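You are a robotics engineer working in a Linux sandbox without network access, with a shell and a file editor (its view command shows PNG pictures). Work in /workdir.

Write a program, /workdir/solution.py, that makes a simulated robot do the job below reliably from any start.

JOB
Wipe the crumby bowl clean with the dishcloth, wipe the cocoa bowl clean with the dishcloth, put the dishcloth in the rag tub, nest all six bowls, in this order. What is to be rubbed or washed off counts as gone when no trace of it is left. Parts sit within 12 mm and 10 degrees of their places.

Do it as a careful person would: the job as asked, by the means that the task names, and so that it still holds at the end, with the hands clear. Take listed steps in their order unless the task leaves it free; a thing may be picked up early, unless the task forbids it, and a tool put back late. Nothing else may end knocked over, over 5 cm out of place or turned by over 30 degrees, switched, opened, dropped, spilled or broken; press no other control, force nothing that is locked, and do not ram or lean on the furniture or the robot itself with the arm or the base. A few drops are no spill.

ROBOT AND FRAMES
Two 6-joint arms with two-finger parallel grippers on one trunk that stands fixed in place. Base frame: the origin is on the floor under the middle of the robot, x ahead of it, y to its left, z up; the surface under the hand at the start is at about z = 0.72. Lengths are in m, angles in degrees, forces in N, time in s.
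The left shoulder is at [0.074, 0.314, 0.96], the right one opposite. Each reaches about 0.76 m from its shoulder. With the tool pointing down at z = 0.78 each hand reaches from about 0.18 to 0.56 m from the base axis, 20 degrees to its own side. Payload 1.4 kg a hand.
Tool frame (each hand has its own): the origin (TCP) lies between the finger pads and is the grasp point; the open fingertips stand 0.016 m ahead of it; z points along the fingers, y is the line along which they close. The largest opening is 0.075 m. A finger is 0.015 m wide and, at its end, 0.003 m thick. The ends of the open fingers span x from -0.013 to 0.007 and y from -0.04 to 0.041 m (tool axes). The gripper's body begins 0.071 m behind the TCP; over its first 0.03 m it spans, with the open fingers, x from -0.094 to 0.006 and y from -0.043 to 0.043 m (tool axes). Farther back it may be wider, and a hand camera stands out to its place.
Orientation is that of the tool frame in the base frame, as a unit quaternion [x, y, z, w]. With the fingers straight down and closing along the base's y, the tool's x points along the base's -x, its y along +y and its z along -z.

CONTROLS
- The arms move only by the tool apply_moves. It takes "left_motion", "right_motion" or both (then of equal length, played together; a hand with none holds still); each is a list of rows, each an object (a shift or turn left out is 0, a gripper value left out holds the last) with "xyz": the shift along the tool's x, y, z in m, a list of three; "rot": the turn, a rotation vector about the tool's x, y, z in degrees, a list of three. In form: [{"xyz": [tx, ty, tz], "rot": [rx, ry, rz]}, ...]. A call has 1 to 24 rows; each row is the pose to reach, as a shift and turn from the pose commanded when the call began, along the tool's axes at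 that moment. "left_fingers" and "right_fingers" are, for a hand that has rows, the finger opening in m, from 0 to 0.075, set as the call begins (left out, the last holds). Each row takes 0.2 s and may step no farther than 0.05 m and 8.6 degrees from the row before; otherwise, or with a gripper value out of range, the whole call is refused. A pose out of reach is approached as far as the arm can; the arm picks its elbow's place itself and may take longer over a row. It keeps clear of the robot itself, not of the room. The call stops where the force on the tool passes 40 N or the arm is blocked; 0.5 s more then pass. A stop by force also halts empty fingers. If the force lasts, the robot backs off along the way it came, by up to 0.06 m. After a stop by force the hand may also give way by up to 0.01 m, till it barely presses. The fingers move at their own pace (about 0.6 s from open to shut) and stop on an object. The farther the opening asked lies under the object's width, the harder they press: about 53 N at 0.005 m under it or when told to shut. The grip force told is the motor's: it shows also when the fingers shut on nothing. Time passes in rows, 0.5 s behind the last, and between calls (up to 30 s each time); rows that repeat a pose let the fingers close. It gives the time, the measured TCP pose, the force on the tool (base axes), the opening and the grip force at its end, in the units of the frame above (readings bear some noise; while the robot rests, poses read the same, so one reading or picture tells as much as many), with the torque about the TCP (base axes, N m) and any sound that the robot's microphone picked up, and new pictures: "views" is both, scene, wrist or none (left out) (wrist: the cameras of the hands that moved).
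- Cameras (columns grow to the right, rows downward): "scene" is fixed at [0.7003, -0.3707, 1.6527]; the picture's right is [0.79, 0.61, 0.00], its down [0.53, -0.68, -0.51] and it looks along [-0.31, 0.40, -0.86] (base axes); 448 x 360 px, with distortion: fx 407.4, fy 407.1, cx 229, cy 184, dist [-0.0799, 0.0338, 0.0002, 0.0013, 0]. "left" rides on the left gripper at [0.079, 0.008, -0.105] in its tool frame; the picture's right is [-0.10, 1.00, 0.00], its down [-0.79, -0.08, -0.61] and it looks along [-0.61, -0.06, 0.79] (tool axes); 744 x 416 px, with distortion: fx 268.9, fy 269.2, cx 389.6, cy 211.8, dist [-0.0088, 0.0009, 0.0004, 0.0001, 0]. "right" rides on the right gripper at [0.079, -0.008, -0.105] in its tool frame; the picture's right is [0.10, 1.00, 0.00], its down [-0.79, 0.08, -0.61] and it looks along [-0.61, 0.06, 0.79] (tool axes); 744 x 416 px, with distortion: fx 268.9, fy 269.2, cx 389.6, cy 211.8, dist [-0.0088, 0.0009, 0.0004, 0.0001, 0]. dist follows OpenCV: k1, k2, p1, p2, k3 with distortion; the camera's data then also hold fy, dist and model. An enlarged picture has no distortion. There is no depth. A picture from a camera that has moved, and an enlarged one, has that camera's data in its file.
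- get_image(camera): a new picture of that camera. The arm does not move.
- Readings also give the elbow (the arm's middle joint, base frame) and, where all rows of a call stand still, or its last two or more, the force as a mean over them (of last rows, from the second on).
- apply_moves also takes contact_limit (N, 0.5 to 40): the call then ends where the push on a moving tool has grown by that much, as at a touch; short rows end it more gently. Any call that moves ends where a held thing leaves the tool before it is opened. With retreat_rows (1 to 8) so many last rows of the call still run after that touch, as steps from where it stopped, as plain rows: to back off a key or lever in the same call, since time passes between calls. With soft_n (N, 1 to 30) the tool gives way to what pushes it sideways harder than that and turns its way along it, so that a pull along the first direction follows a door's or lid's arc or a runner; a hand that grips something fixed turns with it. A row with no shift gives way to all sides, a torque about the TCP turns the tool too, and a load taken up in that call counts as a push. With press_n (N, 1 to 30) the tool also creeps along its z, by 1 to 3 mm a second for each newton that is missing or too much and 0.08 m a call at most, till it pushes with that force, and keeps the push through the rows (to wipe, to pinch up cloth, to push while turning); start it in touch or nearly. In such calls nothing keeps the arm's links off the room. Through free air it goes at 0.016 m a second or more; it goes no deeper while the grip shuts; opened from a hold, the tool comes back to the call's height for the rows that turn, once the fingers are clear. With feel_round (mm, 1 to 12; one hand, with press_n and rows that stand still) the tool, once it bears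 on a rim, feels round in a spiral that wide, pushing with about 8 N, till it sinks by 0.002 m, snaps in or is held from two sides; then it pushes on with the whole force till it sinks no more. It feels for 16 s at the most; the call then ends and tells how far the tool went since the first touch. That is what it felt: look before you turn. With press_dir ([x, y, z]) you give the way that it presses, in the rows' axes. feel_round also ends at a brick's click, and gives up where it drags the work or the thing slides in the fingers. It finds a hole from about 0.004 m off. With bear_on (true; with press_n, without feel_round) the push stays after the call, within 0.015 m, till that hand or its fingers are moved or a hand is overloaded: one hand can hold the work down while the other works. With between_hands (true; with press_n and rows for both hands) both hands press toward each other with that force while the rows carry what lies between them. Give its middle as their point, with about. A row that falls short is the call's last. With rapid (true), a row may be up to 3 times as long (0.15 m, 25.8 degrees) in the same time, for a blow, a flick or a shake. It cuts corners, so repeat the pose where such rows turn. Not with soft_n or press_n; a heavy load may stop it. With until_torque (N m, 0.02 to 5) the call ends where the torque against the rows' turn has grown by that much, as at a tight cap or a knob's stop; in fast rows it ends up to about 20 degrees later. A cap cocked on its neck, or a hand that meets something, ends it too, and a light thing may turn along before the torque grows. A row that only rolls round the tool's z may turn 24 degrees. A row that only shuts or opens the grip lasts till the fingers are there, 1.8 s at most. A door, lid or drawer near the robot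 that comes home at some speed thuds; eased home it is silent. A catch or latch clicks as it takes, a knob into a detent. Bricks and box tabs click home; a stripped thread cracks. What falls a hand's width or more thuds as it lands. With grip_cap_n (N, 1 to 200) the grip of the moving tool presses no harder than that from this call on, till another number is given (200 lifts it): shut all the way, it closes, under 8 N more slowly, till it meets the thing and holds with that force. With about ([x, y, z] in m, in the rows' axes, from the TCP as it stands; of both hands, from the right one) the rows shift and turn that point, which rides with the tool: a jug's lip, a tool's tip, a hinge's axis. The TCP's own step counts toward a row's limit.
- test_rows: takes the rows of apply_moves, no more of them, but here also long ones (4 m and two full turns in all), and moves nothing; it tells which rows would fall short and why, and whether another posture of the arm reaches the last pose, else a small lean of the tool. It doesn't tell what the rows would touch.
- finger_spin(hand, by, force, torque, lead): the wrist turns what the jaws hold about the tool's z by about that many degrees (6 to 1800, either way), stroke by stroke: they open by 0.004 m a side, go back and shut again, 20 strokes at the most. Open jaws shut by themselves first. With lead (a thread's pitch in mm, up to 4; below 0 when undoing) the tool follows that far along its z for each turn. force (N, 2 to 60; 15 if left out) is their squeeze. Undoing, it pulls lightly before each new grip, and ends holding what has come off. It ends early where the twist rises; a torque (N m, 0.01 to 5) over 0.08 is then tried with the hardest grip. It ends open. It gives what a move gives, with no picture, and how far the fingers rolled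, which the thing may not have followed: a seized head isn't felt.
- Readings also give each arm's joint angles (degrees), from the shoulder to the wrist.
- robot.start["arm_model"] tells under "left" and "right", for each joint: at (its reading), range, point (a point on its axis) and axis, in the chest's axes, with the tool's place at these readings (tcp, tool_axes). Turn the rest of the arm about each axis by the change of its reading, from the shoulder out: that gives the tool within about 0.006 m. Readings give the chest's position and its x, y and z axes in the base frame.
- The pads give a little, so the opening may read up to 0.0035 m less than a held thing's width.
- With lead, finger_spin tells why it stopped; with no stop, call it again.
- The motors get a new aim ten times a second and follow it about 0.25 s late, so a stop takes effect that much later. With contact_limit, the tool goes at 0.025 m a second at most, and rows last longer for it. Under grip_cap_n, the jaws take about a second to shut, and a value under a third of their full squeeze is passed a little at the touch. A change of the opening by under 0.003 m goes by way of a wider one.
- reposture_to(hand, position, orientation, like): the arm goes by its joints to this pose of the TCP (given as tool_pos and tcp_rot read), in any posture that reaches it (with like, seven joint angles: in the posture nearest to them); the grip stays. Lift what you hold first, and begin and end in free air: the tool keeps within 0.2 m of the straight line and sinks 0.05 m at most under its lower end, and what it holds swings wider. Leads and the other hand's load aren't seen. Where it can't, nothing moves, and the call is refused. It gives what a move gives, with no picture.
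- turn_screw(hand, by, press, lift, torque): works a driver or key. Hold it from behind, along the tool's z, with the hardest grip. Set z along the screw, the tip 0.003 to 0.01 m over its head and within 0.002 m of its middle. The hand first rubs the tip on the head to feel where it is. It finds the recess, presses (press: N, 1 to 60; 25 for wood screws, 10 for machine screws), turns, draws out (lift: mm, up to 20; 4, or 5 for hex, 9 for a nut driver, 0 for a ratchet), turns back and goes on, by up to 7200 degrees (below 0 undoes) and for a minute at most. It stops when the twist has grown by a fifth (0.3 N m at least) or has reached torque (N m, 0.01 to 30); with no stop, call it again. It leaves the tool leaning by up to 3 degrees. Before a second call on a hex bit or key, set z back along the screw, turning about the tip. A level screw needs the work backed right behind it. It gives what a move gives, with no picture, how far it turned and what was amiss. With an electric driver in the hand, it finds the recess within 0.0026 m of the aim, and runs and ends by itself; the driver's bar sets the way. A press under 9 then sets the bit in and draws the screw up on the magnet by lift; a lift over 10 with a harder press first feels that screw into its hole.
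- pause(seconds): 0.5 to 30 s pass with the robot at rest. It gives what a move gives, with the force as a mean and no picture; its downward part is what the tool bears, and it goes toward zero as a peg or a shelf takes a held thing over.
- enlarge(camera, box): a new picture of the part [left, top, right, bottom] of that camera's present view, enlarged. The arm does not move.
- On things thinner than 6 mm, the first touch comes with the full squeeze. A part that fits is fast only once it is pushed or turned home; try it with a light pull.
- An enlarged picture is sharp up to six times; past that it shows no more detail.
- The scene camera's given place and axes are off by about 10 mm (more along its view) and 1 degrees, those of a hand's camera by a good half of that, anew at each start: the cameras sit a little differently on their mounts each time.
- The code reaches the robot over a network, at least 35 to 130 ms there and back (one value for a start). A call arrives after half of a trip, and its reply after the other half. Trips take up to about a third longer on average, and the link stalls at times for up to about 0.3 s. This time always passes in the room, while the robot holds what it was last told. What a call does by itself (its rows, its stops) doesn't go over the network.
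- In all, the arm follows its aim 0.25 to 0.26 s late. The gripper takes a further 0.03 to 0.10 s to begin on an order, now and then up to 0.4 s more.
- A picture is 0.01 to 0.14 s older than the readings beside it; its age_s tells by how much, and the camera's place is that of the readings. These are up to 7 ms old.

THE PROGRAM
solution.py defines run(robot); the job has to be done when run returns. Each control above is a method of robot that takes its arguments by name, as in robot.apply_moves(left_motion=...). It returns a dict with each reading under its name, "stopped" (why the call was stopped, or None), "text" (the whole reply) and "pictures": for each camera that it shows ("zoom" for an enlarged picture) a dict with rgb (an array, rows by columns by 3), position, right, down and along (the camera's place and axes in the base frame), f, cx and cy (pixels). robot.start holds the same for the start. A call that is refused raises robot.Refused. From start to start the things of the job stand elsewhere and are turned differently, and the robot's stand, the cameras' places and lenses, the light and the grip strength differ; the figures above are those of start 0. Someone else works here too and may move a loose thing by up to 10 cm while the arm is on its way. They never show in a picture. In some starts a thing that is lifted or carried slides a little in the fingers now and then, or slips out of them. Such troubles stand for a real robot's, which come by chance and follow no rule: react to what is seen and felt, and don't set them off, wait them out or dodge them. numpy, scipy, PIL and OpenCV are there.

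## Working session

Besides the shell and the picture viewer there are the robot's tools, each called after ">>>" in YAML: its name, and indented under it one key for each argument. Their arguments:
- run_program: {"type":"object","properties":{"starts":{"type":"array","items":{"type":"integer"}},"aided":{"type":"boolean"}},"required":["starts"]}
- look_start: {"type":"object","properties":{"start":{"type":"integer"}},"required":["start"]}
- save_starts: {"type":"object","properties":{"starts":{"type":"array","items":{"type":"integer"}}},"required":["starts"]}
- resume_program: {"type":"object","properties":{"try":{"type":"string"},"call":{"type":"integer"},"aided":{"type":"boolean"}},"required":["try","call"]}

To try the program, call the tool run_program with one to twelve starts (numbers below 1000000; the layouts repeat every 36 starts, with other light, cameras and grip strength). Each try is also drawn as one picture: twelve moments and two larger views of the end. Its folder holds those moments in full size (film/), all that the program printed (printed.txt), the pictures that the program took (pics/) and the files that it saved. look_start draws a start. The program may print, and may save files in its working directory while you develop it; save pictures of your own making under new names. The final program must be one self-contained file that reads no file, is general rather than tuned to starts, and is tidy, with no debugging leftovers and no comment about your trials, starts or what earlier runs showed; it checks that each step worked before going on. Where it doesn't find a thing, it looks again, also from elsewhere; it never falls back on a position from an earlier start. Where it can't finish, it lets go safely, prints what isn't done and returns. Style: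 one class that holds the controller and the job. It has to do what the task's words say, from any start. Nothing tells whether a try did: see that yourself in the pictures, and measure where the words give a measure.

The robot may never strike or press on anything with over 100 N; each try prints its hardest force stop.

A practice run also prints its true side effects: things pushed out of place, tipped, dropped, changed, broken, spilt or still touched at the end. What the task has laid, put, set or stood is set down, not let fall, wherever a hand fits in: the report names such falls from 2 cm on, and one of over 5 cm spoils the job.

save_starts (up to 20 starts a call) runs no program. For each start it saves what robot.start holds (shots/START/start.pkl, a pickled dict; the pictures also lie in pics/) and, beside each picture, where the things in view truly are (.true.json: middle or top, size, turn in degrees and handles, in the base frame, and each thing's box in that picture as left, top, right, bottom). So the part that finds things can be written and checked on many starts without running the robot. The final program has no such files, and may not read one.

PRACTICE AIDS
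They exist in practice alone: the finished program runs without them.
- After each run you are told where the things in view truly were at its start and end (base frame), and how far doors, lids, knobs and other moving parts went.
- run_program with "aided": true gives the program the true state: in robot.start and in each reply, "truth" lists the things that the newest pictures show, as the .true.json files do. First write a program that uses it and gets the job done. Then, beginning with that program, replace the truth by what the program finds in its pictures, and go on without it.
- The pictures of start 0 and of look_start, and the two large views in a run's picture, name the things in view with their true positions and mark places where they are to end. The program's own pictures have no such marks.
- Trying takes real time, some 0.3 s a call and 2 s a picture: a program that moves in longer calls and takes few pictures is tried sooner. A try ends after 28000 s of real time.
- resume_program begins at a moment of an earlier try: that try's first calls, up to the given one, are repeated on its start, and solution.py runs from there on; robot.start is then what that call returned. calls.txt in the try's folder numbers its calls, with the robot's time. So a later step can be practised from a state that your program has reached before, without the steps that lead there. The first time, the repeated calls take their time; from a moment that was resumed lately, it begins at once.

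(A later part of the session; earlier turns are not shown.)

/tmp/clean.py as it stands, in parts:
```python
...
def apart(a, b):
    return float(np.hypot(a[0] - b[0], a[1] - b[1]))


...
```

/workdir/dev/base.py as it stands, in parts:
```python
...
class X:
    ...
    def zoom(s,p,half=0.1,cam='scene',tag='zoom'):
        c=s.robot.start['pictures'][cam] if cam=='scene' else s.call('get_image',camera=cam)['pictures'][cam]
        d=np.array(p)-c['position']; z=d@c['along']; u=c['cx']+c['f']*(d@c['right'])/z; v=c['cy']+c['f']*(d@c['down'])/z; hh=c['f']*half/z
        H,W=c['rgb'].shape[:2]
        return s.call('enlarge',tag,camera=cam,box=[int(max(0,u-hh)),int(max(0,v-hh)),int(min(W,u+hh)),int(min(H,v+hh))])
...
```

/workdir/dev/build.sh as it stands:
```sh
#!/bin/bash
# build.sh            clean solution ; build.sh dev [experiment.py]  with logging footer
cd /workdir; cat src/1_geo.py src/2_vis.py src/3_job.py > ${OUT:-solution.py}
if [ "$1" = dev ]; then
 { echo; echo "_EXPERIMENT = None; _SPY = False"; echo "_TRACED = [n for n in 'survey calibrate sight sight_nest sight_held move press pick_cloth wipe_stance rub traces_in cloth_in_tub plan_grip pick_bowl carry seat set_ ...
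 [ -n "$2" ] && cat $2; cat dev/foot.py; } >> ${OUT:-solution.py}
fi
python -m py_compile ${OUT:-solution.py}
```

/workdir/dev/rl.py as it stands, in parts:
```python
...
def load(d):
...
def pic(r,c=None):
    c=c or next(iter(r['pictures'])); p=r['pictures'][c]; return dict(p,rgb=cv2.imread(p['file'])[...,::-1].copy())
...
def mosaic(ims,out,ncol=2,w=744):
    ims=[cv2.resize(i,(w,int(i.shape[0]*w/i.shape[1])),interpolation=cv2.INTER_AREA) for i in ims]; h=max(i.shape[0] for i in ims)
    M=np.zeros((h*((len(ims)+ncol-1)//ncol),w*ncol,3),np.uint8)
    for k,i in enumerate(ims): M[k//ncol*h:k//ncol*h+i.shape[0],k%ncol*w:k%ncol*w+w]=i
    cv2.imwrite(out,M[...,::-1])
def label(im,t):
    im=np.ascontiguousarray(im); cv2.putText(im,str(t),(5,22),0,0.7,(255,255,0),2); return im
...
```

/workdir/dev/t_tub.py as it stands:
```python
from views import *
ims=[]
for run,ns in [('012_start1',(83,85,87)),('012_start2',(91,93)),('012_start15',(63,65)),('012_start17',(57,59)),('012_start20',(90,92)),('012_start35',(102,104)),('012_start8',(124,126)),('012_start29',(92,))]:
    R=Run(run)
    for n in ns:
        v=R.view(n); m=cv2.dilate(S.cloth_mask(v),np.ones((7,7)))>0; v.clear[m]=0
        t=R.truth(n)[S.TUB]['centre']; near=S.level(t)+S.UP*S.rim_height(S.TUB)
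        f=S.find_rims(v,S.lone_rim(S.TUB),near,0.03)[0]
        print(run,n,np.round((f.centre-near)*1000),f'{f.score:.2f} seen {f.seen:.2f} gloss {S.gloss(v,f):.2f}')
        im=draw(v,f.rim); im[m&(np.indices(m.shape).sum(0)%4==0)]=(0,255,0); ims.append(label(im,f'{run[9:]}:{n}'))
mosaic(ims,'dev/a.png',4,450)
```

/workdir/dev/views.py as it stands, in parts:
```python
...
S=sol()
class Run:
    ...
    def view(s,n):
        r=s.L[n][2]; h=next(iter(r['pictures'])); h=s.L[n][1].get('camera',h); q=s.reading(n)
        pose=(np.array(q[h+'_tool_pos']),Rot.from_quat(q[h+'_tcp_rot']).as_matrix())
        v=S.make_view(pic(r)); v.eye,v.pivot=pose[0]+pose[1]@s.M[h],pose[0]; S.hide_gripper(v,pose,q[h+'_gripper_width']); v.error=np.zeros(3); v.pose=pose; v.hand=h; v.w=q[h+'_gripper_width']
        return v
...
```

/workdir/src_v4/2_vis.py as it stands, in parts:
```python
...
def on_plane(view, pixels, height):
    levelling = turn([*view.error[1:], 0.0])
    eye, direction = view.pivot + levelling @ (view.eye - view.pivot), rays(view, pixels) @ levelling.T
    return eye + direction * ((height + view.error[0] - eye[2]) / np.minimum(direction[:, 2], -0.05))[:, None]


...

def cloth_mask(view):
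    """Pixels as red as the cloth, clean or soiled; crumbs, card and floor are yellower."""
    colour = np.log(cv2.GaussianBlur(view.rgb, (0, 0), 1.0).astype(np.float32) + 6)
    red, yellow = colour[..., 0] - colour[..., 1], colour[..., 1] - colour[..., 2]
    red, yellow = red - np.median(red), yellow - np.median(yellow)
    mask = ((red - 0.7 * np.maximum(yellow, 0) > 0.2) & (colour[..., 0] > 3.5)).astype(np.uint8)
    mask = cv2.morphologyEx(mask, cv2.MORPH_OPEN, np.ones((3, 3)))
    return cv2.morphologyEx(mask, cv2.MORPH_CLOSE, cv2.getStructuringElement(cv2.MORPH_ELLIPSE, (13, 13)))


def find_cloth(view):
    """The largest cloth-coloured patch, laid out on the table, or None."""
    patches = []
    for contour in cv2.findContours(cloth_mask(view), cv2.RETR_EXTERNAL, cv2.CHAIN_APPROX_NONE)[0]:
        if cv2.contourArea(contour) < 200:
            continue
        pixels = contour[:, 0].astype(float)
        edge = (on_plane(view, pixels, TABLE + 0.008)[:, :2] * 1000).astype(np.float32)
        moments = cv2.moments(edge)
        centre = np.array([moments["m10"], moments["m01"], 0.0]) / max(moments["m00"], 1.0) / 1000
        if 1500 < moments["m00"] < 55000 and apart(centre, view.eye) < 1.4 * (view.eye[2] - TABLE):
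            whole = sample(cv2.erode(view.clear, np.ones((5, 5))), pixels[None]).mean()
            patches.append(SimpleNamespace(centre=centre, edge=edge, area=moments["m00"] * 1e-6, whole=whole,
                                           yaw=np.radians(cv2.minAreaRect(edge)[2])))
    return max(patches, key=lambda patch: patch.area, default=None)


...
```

View /workdir/dev/a.png

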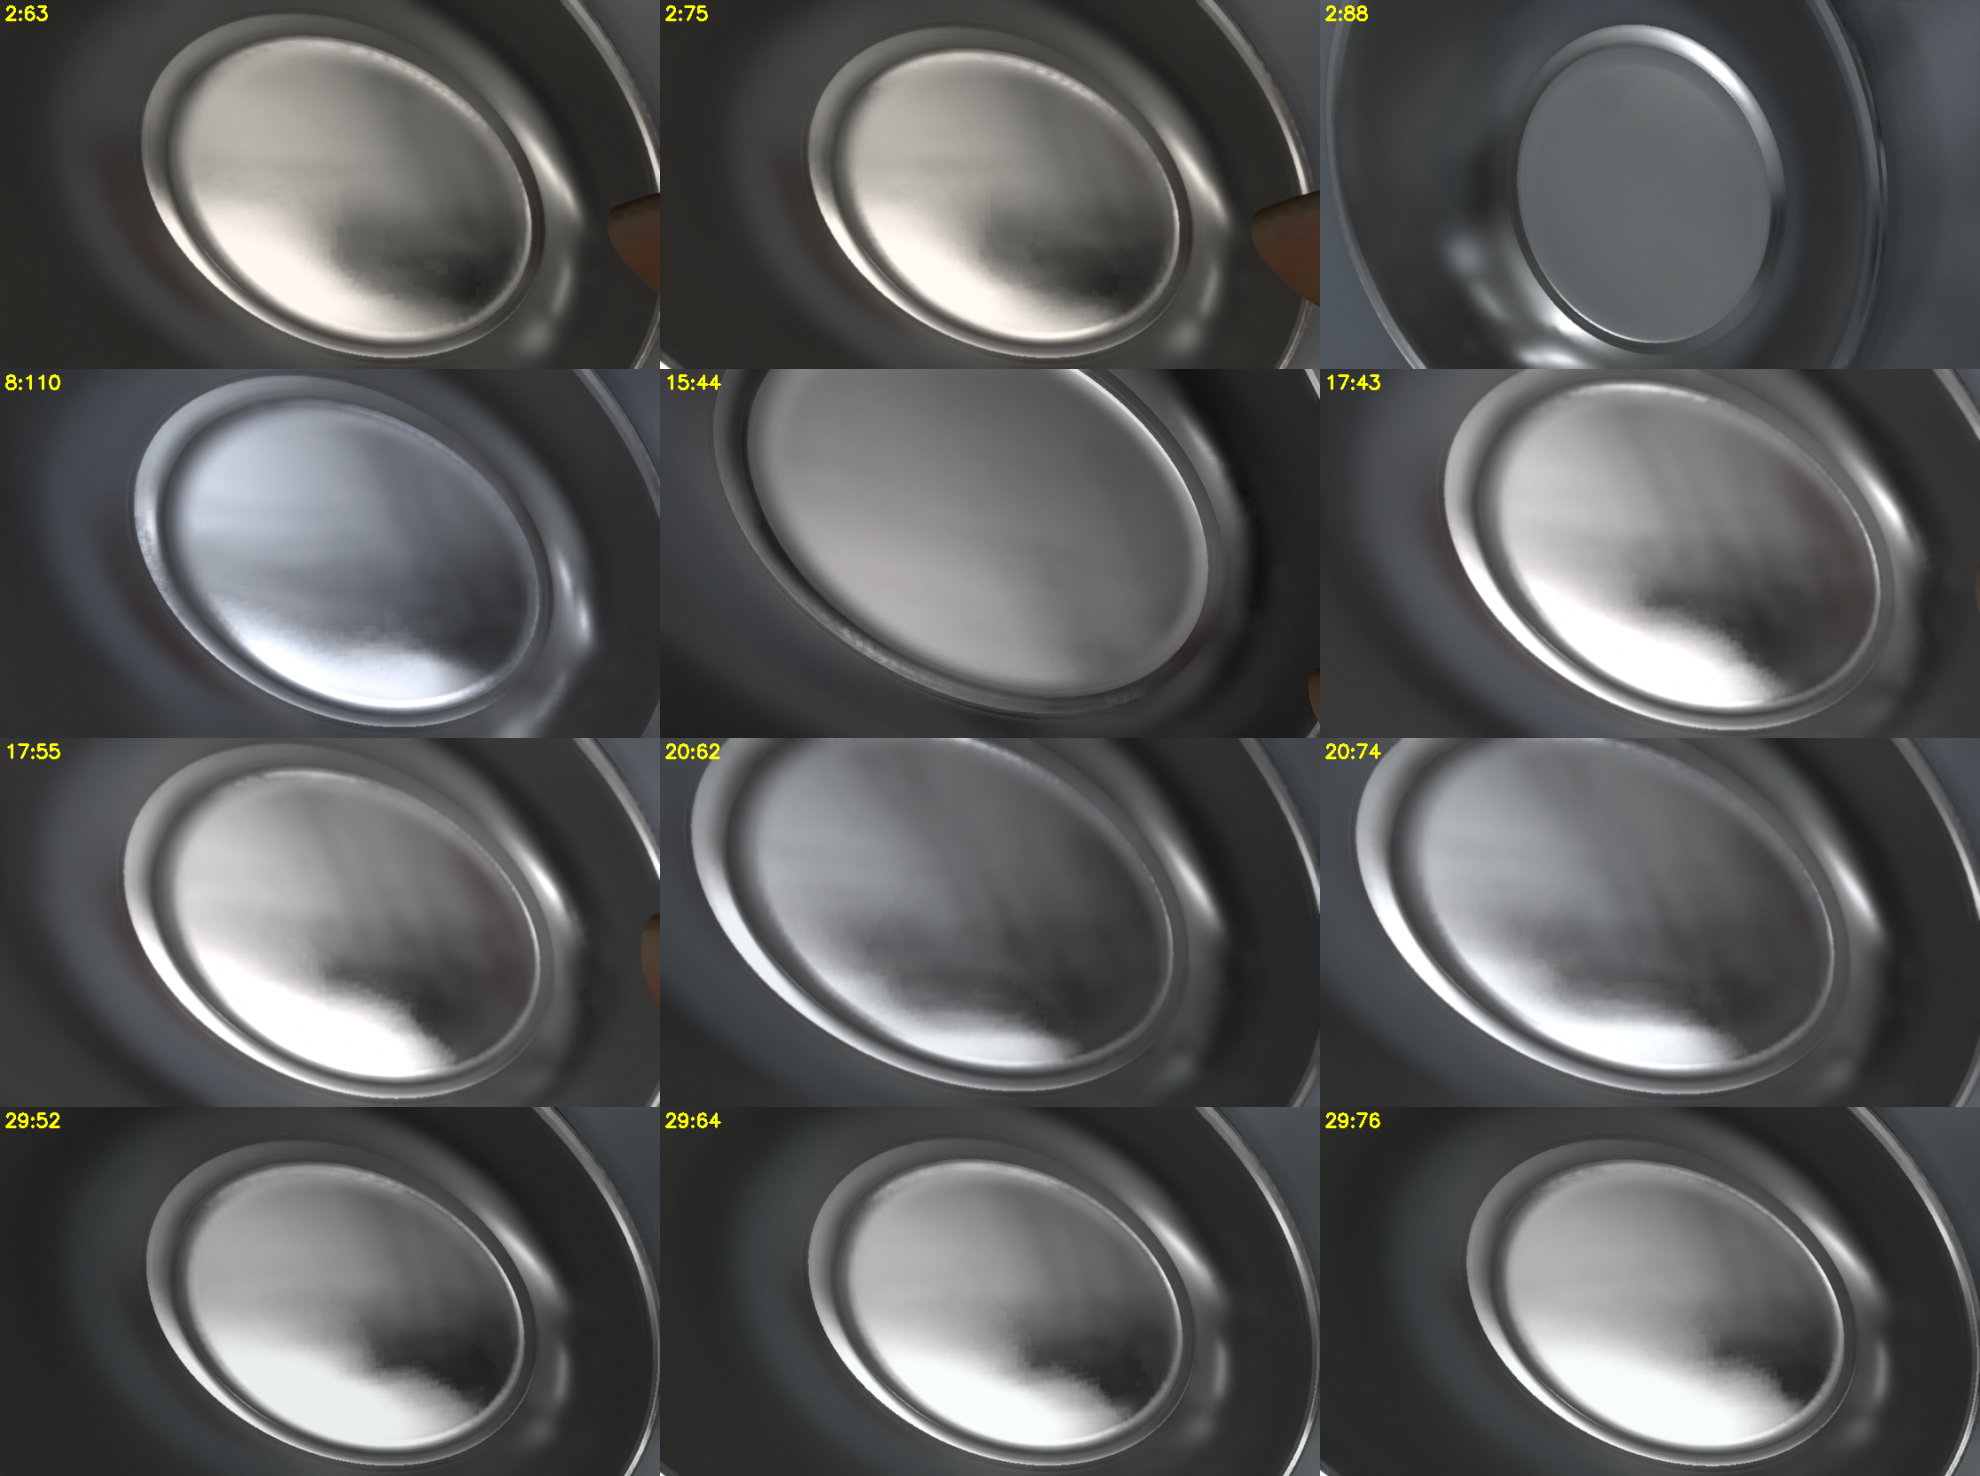

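```bash
cd /workdir && ls runs/004_start0/pics runs/005_start0/pics runs/006_start0/pics | grep -v json | tr '\n' ' '; python - <<'E'
import sys; sys.path.insert(0,'dev')
from rl import *
fs=sorted(glob.glob('runs/00[456]_start0/pics/*zoom.png'))
mosaic([label(cv2.imread(f)[...,::-1],f[5:8]+f[-13:-9]) for f in fs][:12],'dev/a.png',3,660)
E
```

```text
runs/004_start0/pics: 000_left.png 000_right.png 000_scene.png 001_zoom.png 002_zoom.png 003_zoom.png 004_zoom.png 005_zoom.png 006_zoom.png 008_right.png 008_scene.png 009_right.png 010_zoom.png  runs/005_start0/pics: 000_left.png 000_right.png 000_scene.png 001_right.png 002_right.png 006_right.png 007_zoom.png 008_right.png 009_zoom.png 010_right.png 012_zoom.png 013_right.png 017_right.png 018_zoom.png 019_right.png 021_zoom.png 022_right.png 024_zoom.png 027_zoom.png  runs/006_start0/pics: 000_left.png 000_right.png 000_scene.png 003_right.png 005_right.png 006_right.png 009_zoom.png 010_right.png 013_right.png 014_right.png 016_right.png 018_right.png 020_zoom.png 
```

View /workdir/dev/a.png

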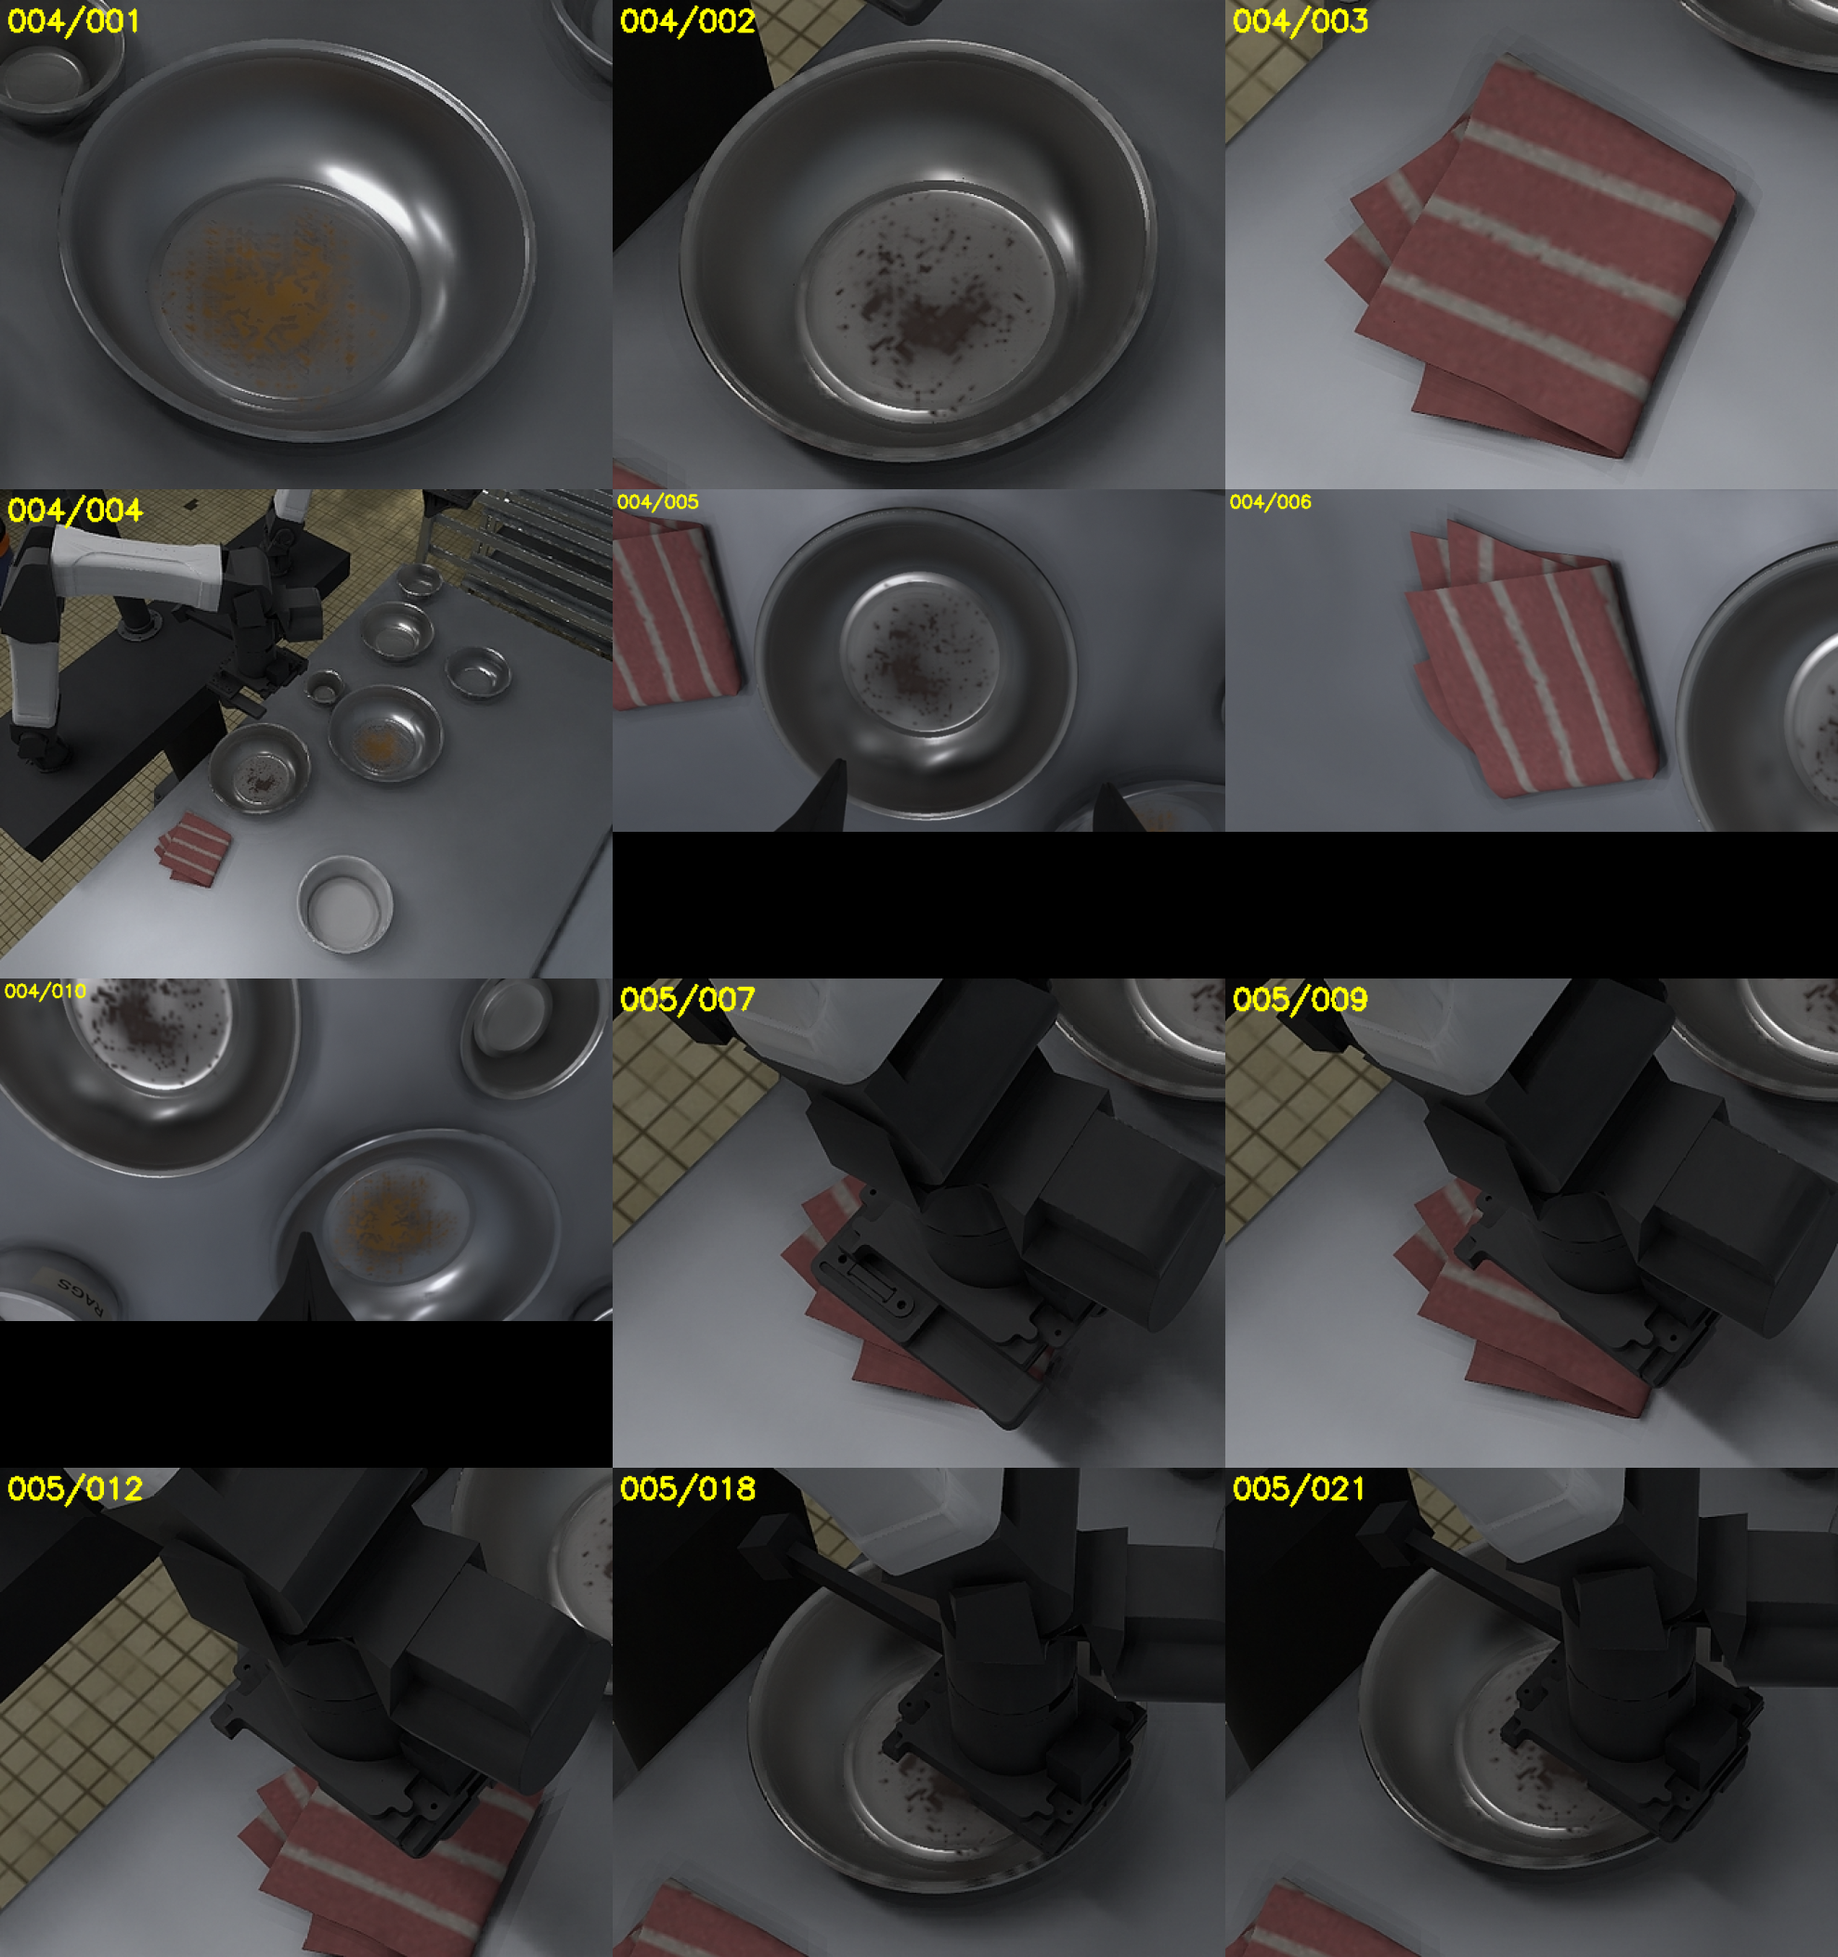

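```bash
cd /workdir && export OMP_NUM_THREADS=1 && cat > dev/t_col.py <<'E'
from views import *
ims=[]
for run,n in [('012_start17',59),('012_start35',104),('012_start2',93),('012_start8',126),('012_start20',92),('012_start7',120)]:
    L=load(run); rgb=pic(L[n][2])['rgb']
    colour=np.log(cv2.GaussianBlur(rgb,(0,0),1.0).astype(np.float32)+6)
    red,yellow=colour[...,0]-colour[...,1],colour[...,1]-colour[...,2]
    red,yellow=red-np.median(red),yellow-np.median(yellow)
    ims+=[rgb]+[cv2.applyColorMap(np.clip(np.floor(k*20)/20*255/.5,0,255).astype(np.uint8),cv2.COLORMAP_JET)[...,::-1] for k in (red,yellow)]
mosaic(ims,'dev/a.png',3,520)
L=load('012_start1'); print([t for t in L[1][2].get('truth',[]) if 'crumby' in t['name']], [t for t in L[0][2].get('truth',[]) if 'crumby' in t['name'] or 'cloth' in t['name']][:2])
E
python dev/t_col.py
```

```text
[{'name': 'crumby bowl', 'centre': [0.563, -0.01, 0.75], 'size': [0.221, 0.221, 0.059], 'yaw': -90.0, 'tilt': 0, 'foot_top_z': [0.72, 0.779]}] [{'name': 'dishcloth', 'centre': [0.415, -0.398, 0.725], 'corners': [[0.459, -0.345, 0.733], [0.356, -0.355, 0.727], [0.358, -0.448, 0.721], [0.489, -0.435, 0.724]], 'top_z': 0.735}, {'name': 'crumby bowl', 'centre': [0.563, -0.01, 0.75], 'size': [0.221, 0.221, 0.059], 'yaw': -90.0, 'tilt': 0, 'foot_top_z': [0.72, 0.779]}]
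```

View /workdir/dev/a.png

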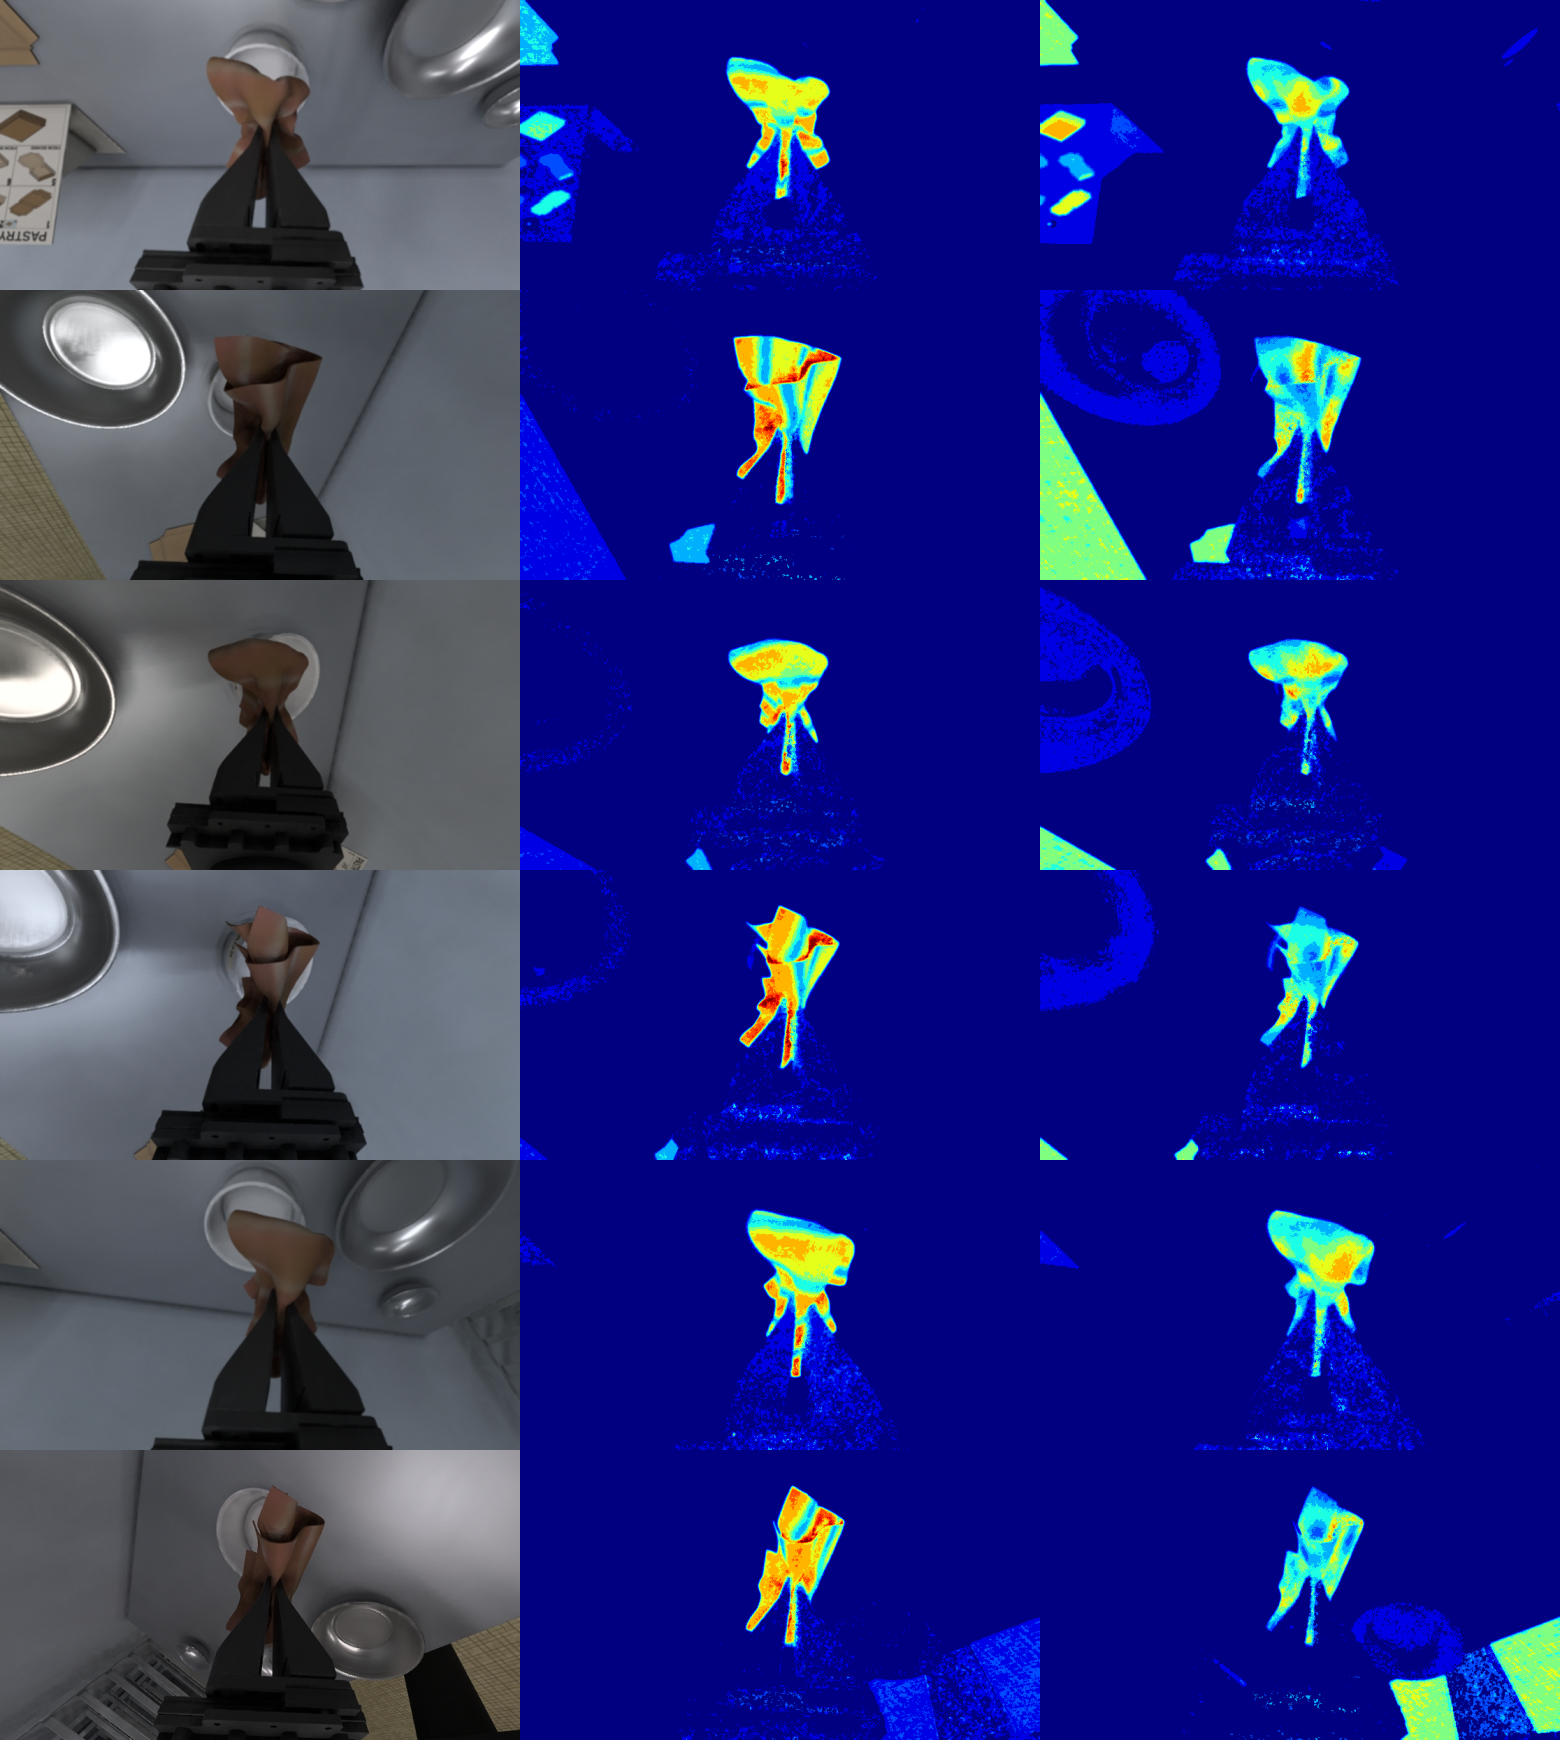

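```bash
cd /workdir && export OMP_NUM_THREADS=1 && python - <<'E'
p='src/2_vis.py'; s=open(p).read()
a=s.index('def cloth_mask'); b=s.index('def find_cloth')
s=s[:a]+'''def cloth_mask(view):
    """Patches that are as red as the clean cloth somewhere and no yellower than the soiled one."""
    colour = np.log(cv2.GaussianBlur(view.rgb, (0, 0), 1.0).astype(np.float32) + 6)
    red, yellow = colour[..., 0] - colour[..., 1], colour[..., 1] - colour[..., 2]
    red, yellow = red - np.median(red), np.maximum(yellow - np.median(yellow), 0)
    core, brown = (cv2.morphologyEx(mask.astype(np.uint8), cv2.MORPH_OPEN, np.ones((3, 3))) for mask in (
        (red - 0.7 * yellow > 0.2) & (colour[..., 0] > 3.5), red - 0.5 * yellow > 0.09))
    brown = cv2.morphologyEx(brown, cv2.MORPH_CLOSE, cv2.getStructuringElement(cv2.MORPH_ELLIPSE, (13, 13)))
    patches = cv2.connectedComponents(brown)[1]
    return np.isin(patches, patches[core > 0]).astype(np.uint8)


'''+s[b:]
open(p,'w').write(s)
E
python dev/t_tub.py; cp dev/a.png dev/b.png
cat > dev/t_mask.py <<'E'
from views import *
import glob
from types import SimpleNamespace as NS
# area of patches per picture in surveys: cloth vs others
for run in sorted(glob.glob('runs/012*'))+sorted(glob.glob('runs/011*')):
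    run=run[5:]; R=Run(run); out=[]
    T=[t for t in R.L[0][2]['truth'] if 'cloth' in t['name']][0]
    for n,(nm,k,r) in enumerate(R.L[:20]):
        if nm!='get_image' or k['camera'] not in R.M: continue
        v=R.view(n); m=S.cloth_mask(v)
        for c in cv2.findContours(m,cv2.RETR_EXTERNAL,cv2.CHAIN_APPROX_NONE)[0]:
            if cv2.contourArea(c)<200: continue
            e=(S.on_plane(v,c[:,0].astype(float),.728)[:,:2]*1000).astype(np.float32); M=cv2.moments(e); c=np.array([M['m10'],M['m01']])/max(M['m00'],1)/1000
            out.append(f"{'C' if S.apart(c,T['centre'])<.06 else 'x'}{M['m00']:.0f}")
    print(run,*out)
E
python dev/t_mask.py
```

```text
012_start1 83 [-1.  2.  5.] 0.88 seen 0.78 gloss 0.48
012_start1 85 [ -0. -10.   5.] 1.05 seen 0.50 gloss 0.48
012_start1 87 [-1.  0.  6.] 0.95 seen 0.65 gloss 0.32
012_start2 91 [39.  5. -3.] 0.14 seen 0.53 gloss 0.48
012_start2 93 [ 6.  6. 10.] 0.87 seen 0.49 gloss 0.48
012_start15 63 [-1. -2.  2.] 1.09 seen 0.50 gloss 0.29
012_start15 65 [-5. -8.  5.] 0.94 seen 0.41 gloss 0.48
012_start17 57 [-1.  3.  3.] 1.02 seen 0.65 gloss 0.29
012_start17 59 [-8.  6.  4.] 1.05 seen 0.32 gloss 0.48
012_start20 90 [ 0.  2. -0.] 1.01 seen 0.49 gloss 0.35
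012_start20 92 [-2. -4.  7.] 0.87 seen 0.69 gloss 0.48
012_start35 102 [-0.  3.  7.] 1.10 seen 0.39 gloss 0.40
012_start35 104 [1. 9. 2.] 0.81 seen 0.26 gloss 0.48
012_start8 124 [-2. -1. 14.] 0.83 seen 0.80 gloss 0.22
012_start8 126 [-4.  3. 19.] 0.75 seen 0.33 gloss 0.48
012_start29 92 [-0. -1.  7.] 1.04 seen 0.64 gloss 0.32
012_start1 C7864 C7927 C5222 C11643 C12357
012_start15 C12609 x4134 C12745 C11681
012_start17 C12581 C13104 C11981
012_start2 C1668 C3222 C9846 C1561 C11781 C12532
012_start20 C12892 C4389 C12186
012_start24 C13093 C10193 C10706 x2700 C9832 C12533
012_start29 C12473 x3142 C12415 C12604
012_start35 C12960 C8957 C7783 C11508 x6222 C12590
012_start7 C13110 C9539 C8540 C1439 C10509 C12945
012_start8 C13880 C10071 C10104 C12041 C13192
011_start0 C13083 x239 C9146 C4136 C11902 C12618
011_start10 C12909 C12486 C11860
011_start17 C12593 C12420 C11736
011_start20 C12894 C4471 C12176
011_start3 C5713 C9030 x866 C12948 C12072
011_start5 C12594 C9121 C12279 C12482
```

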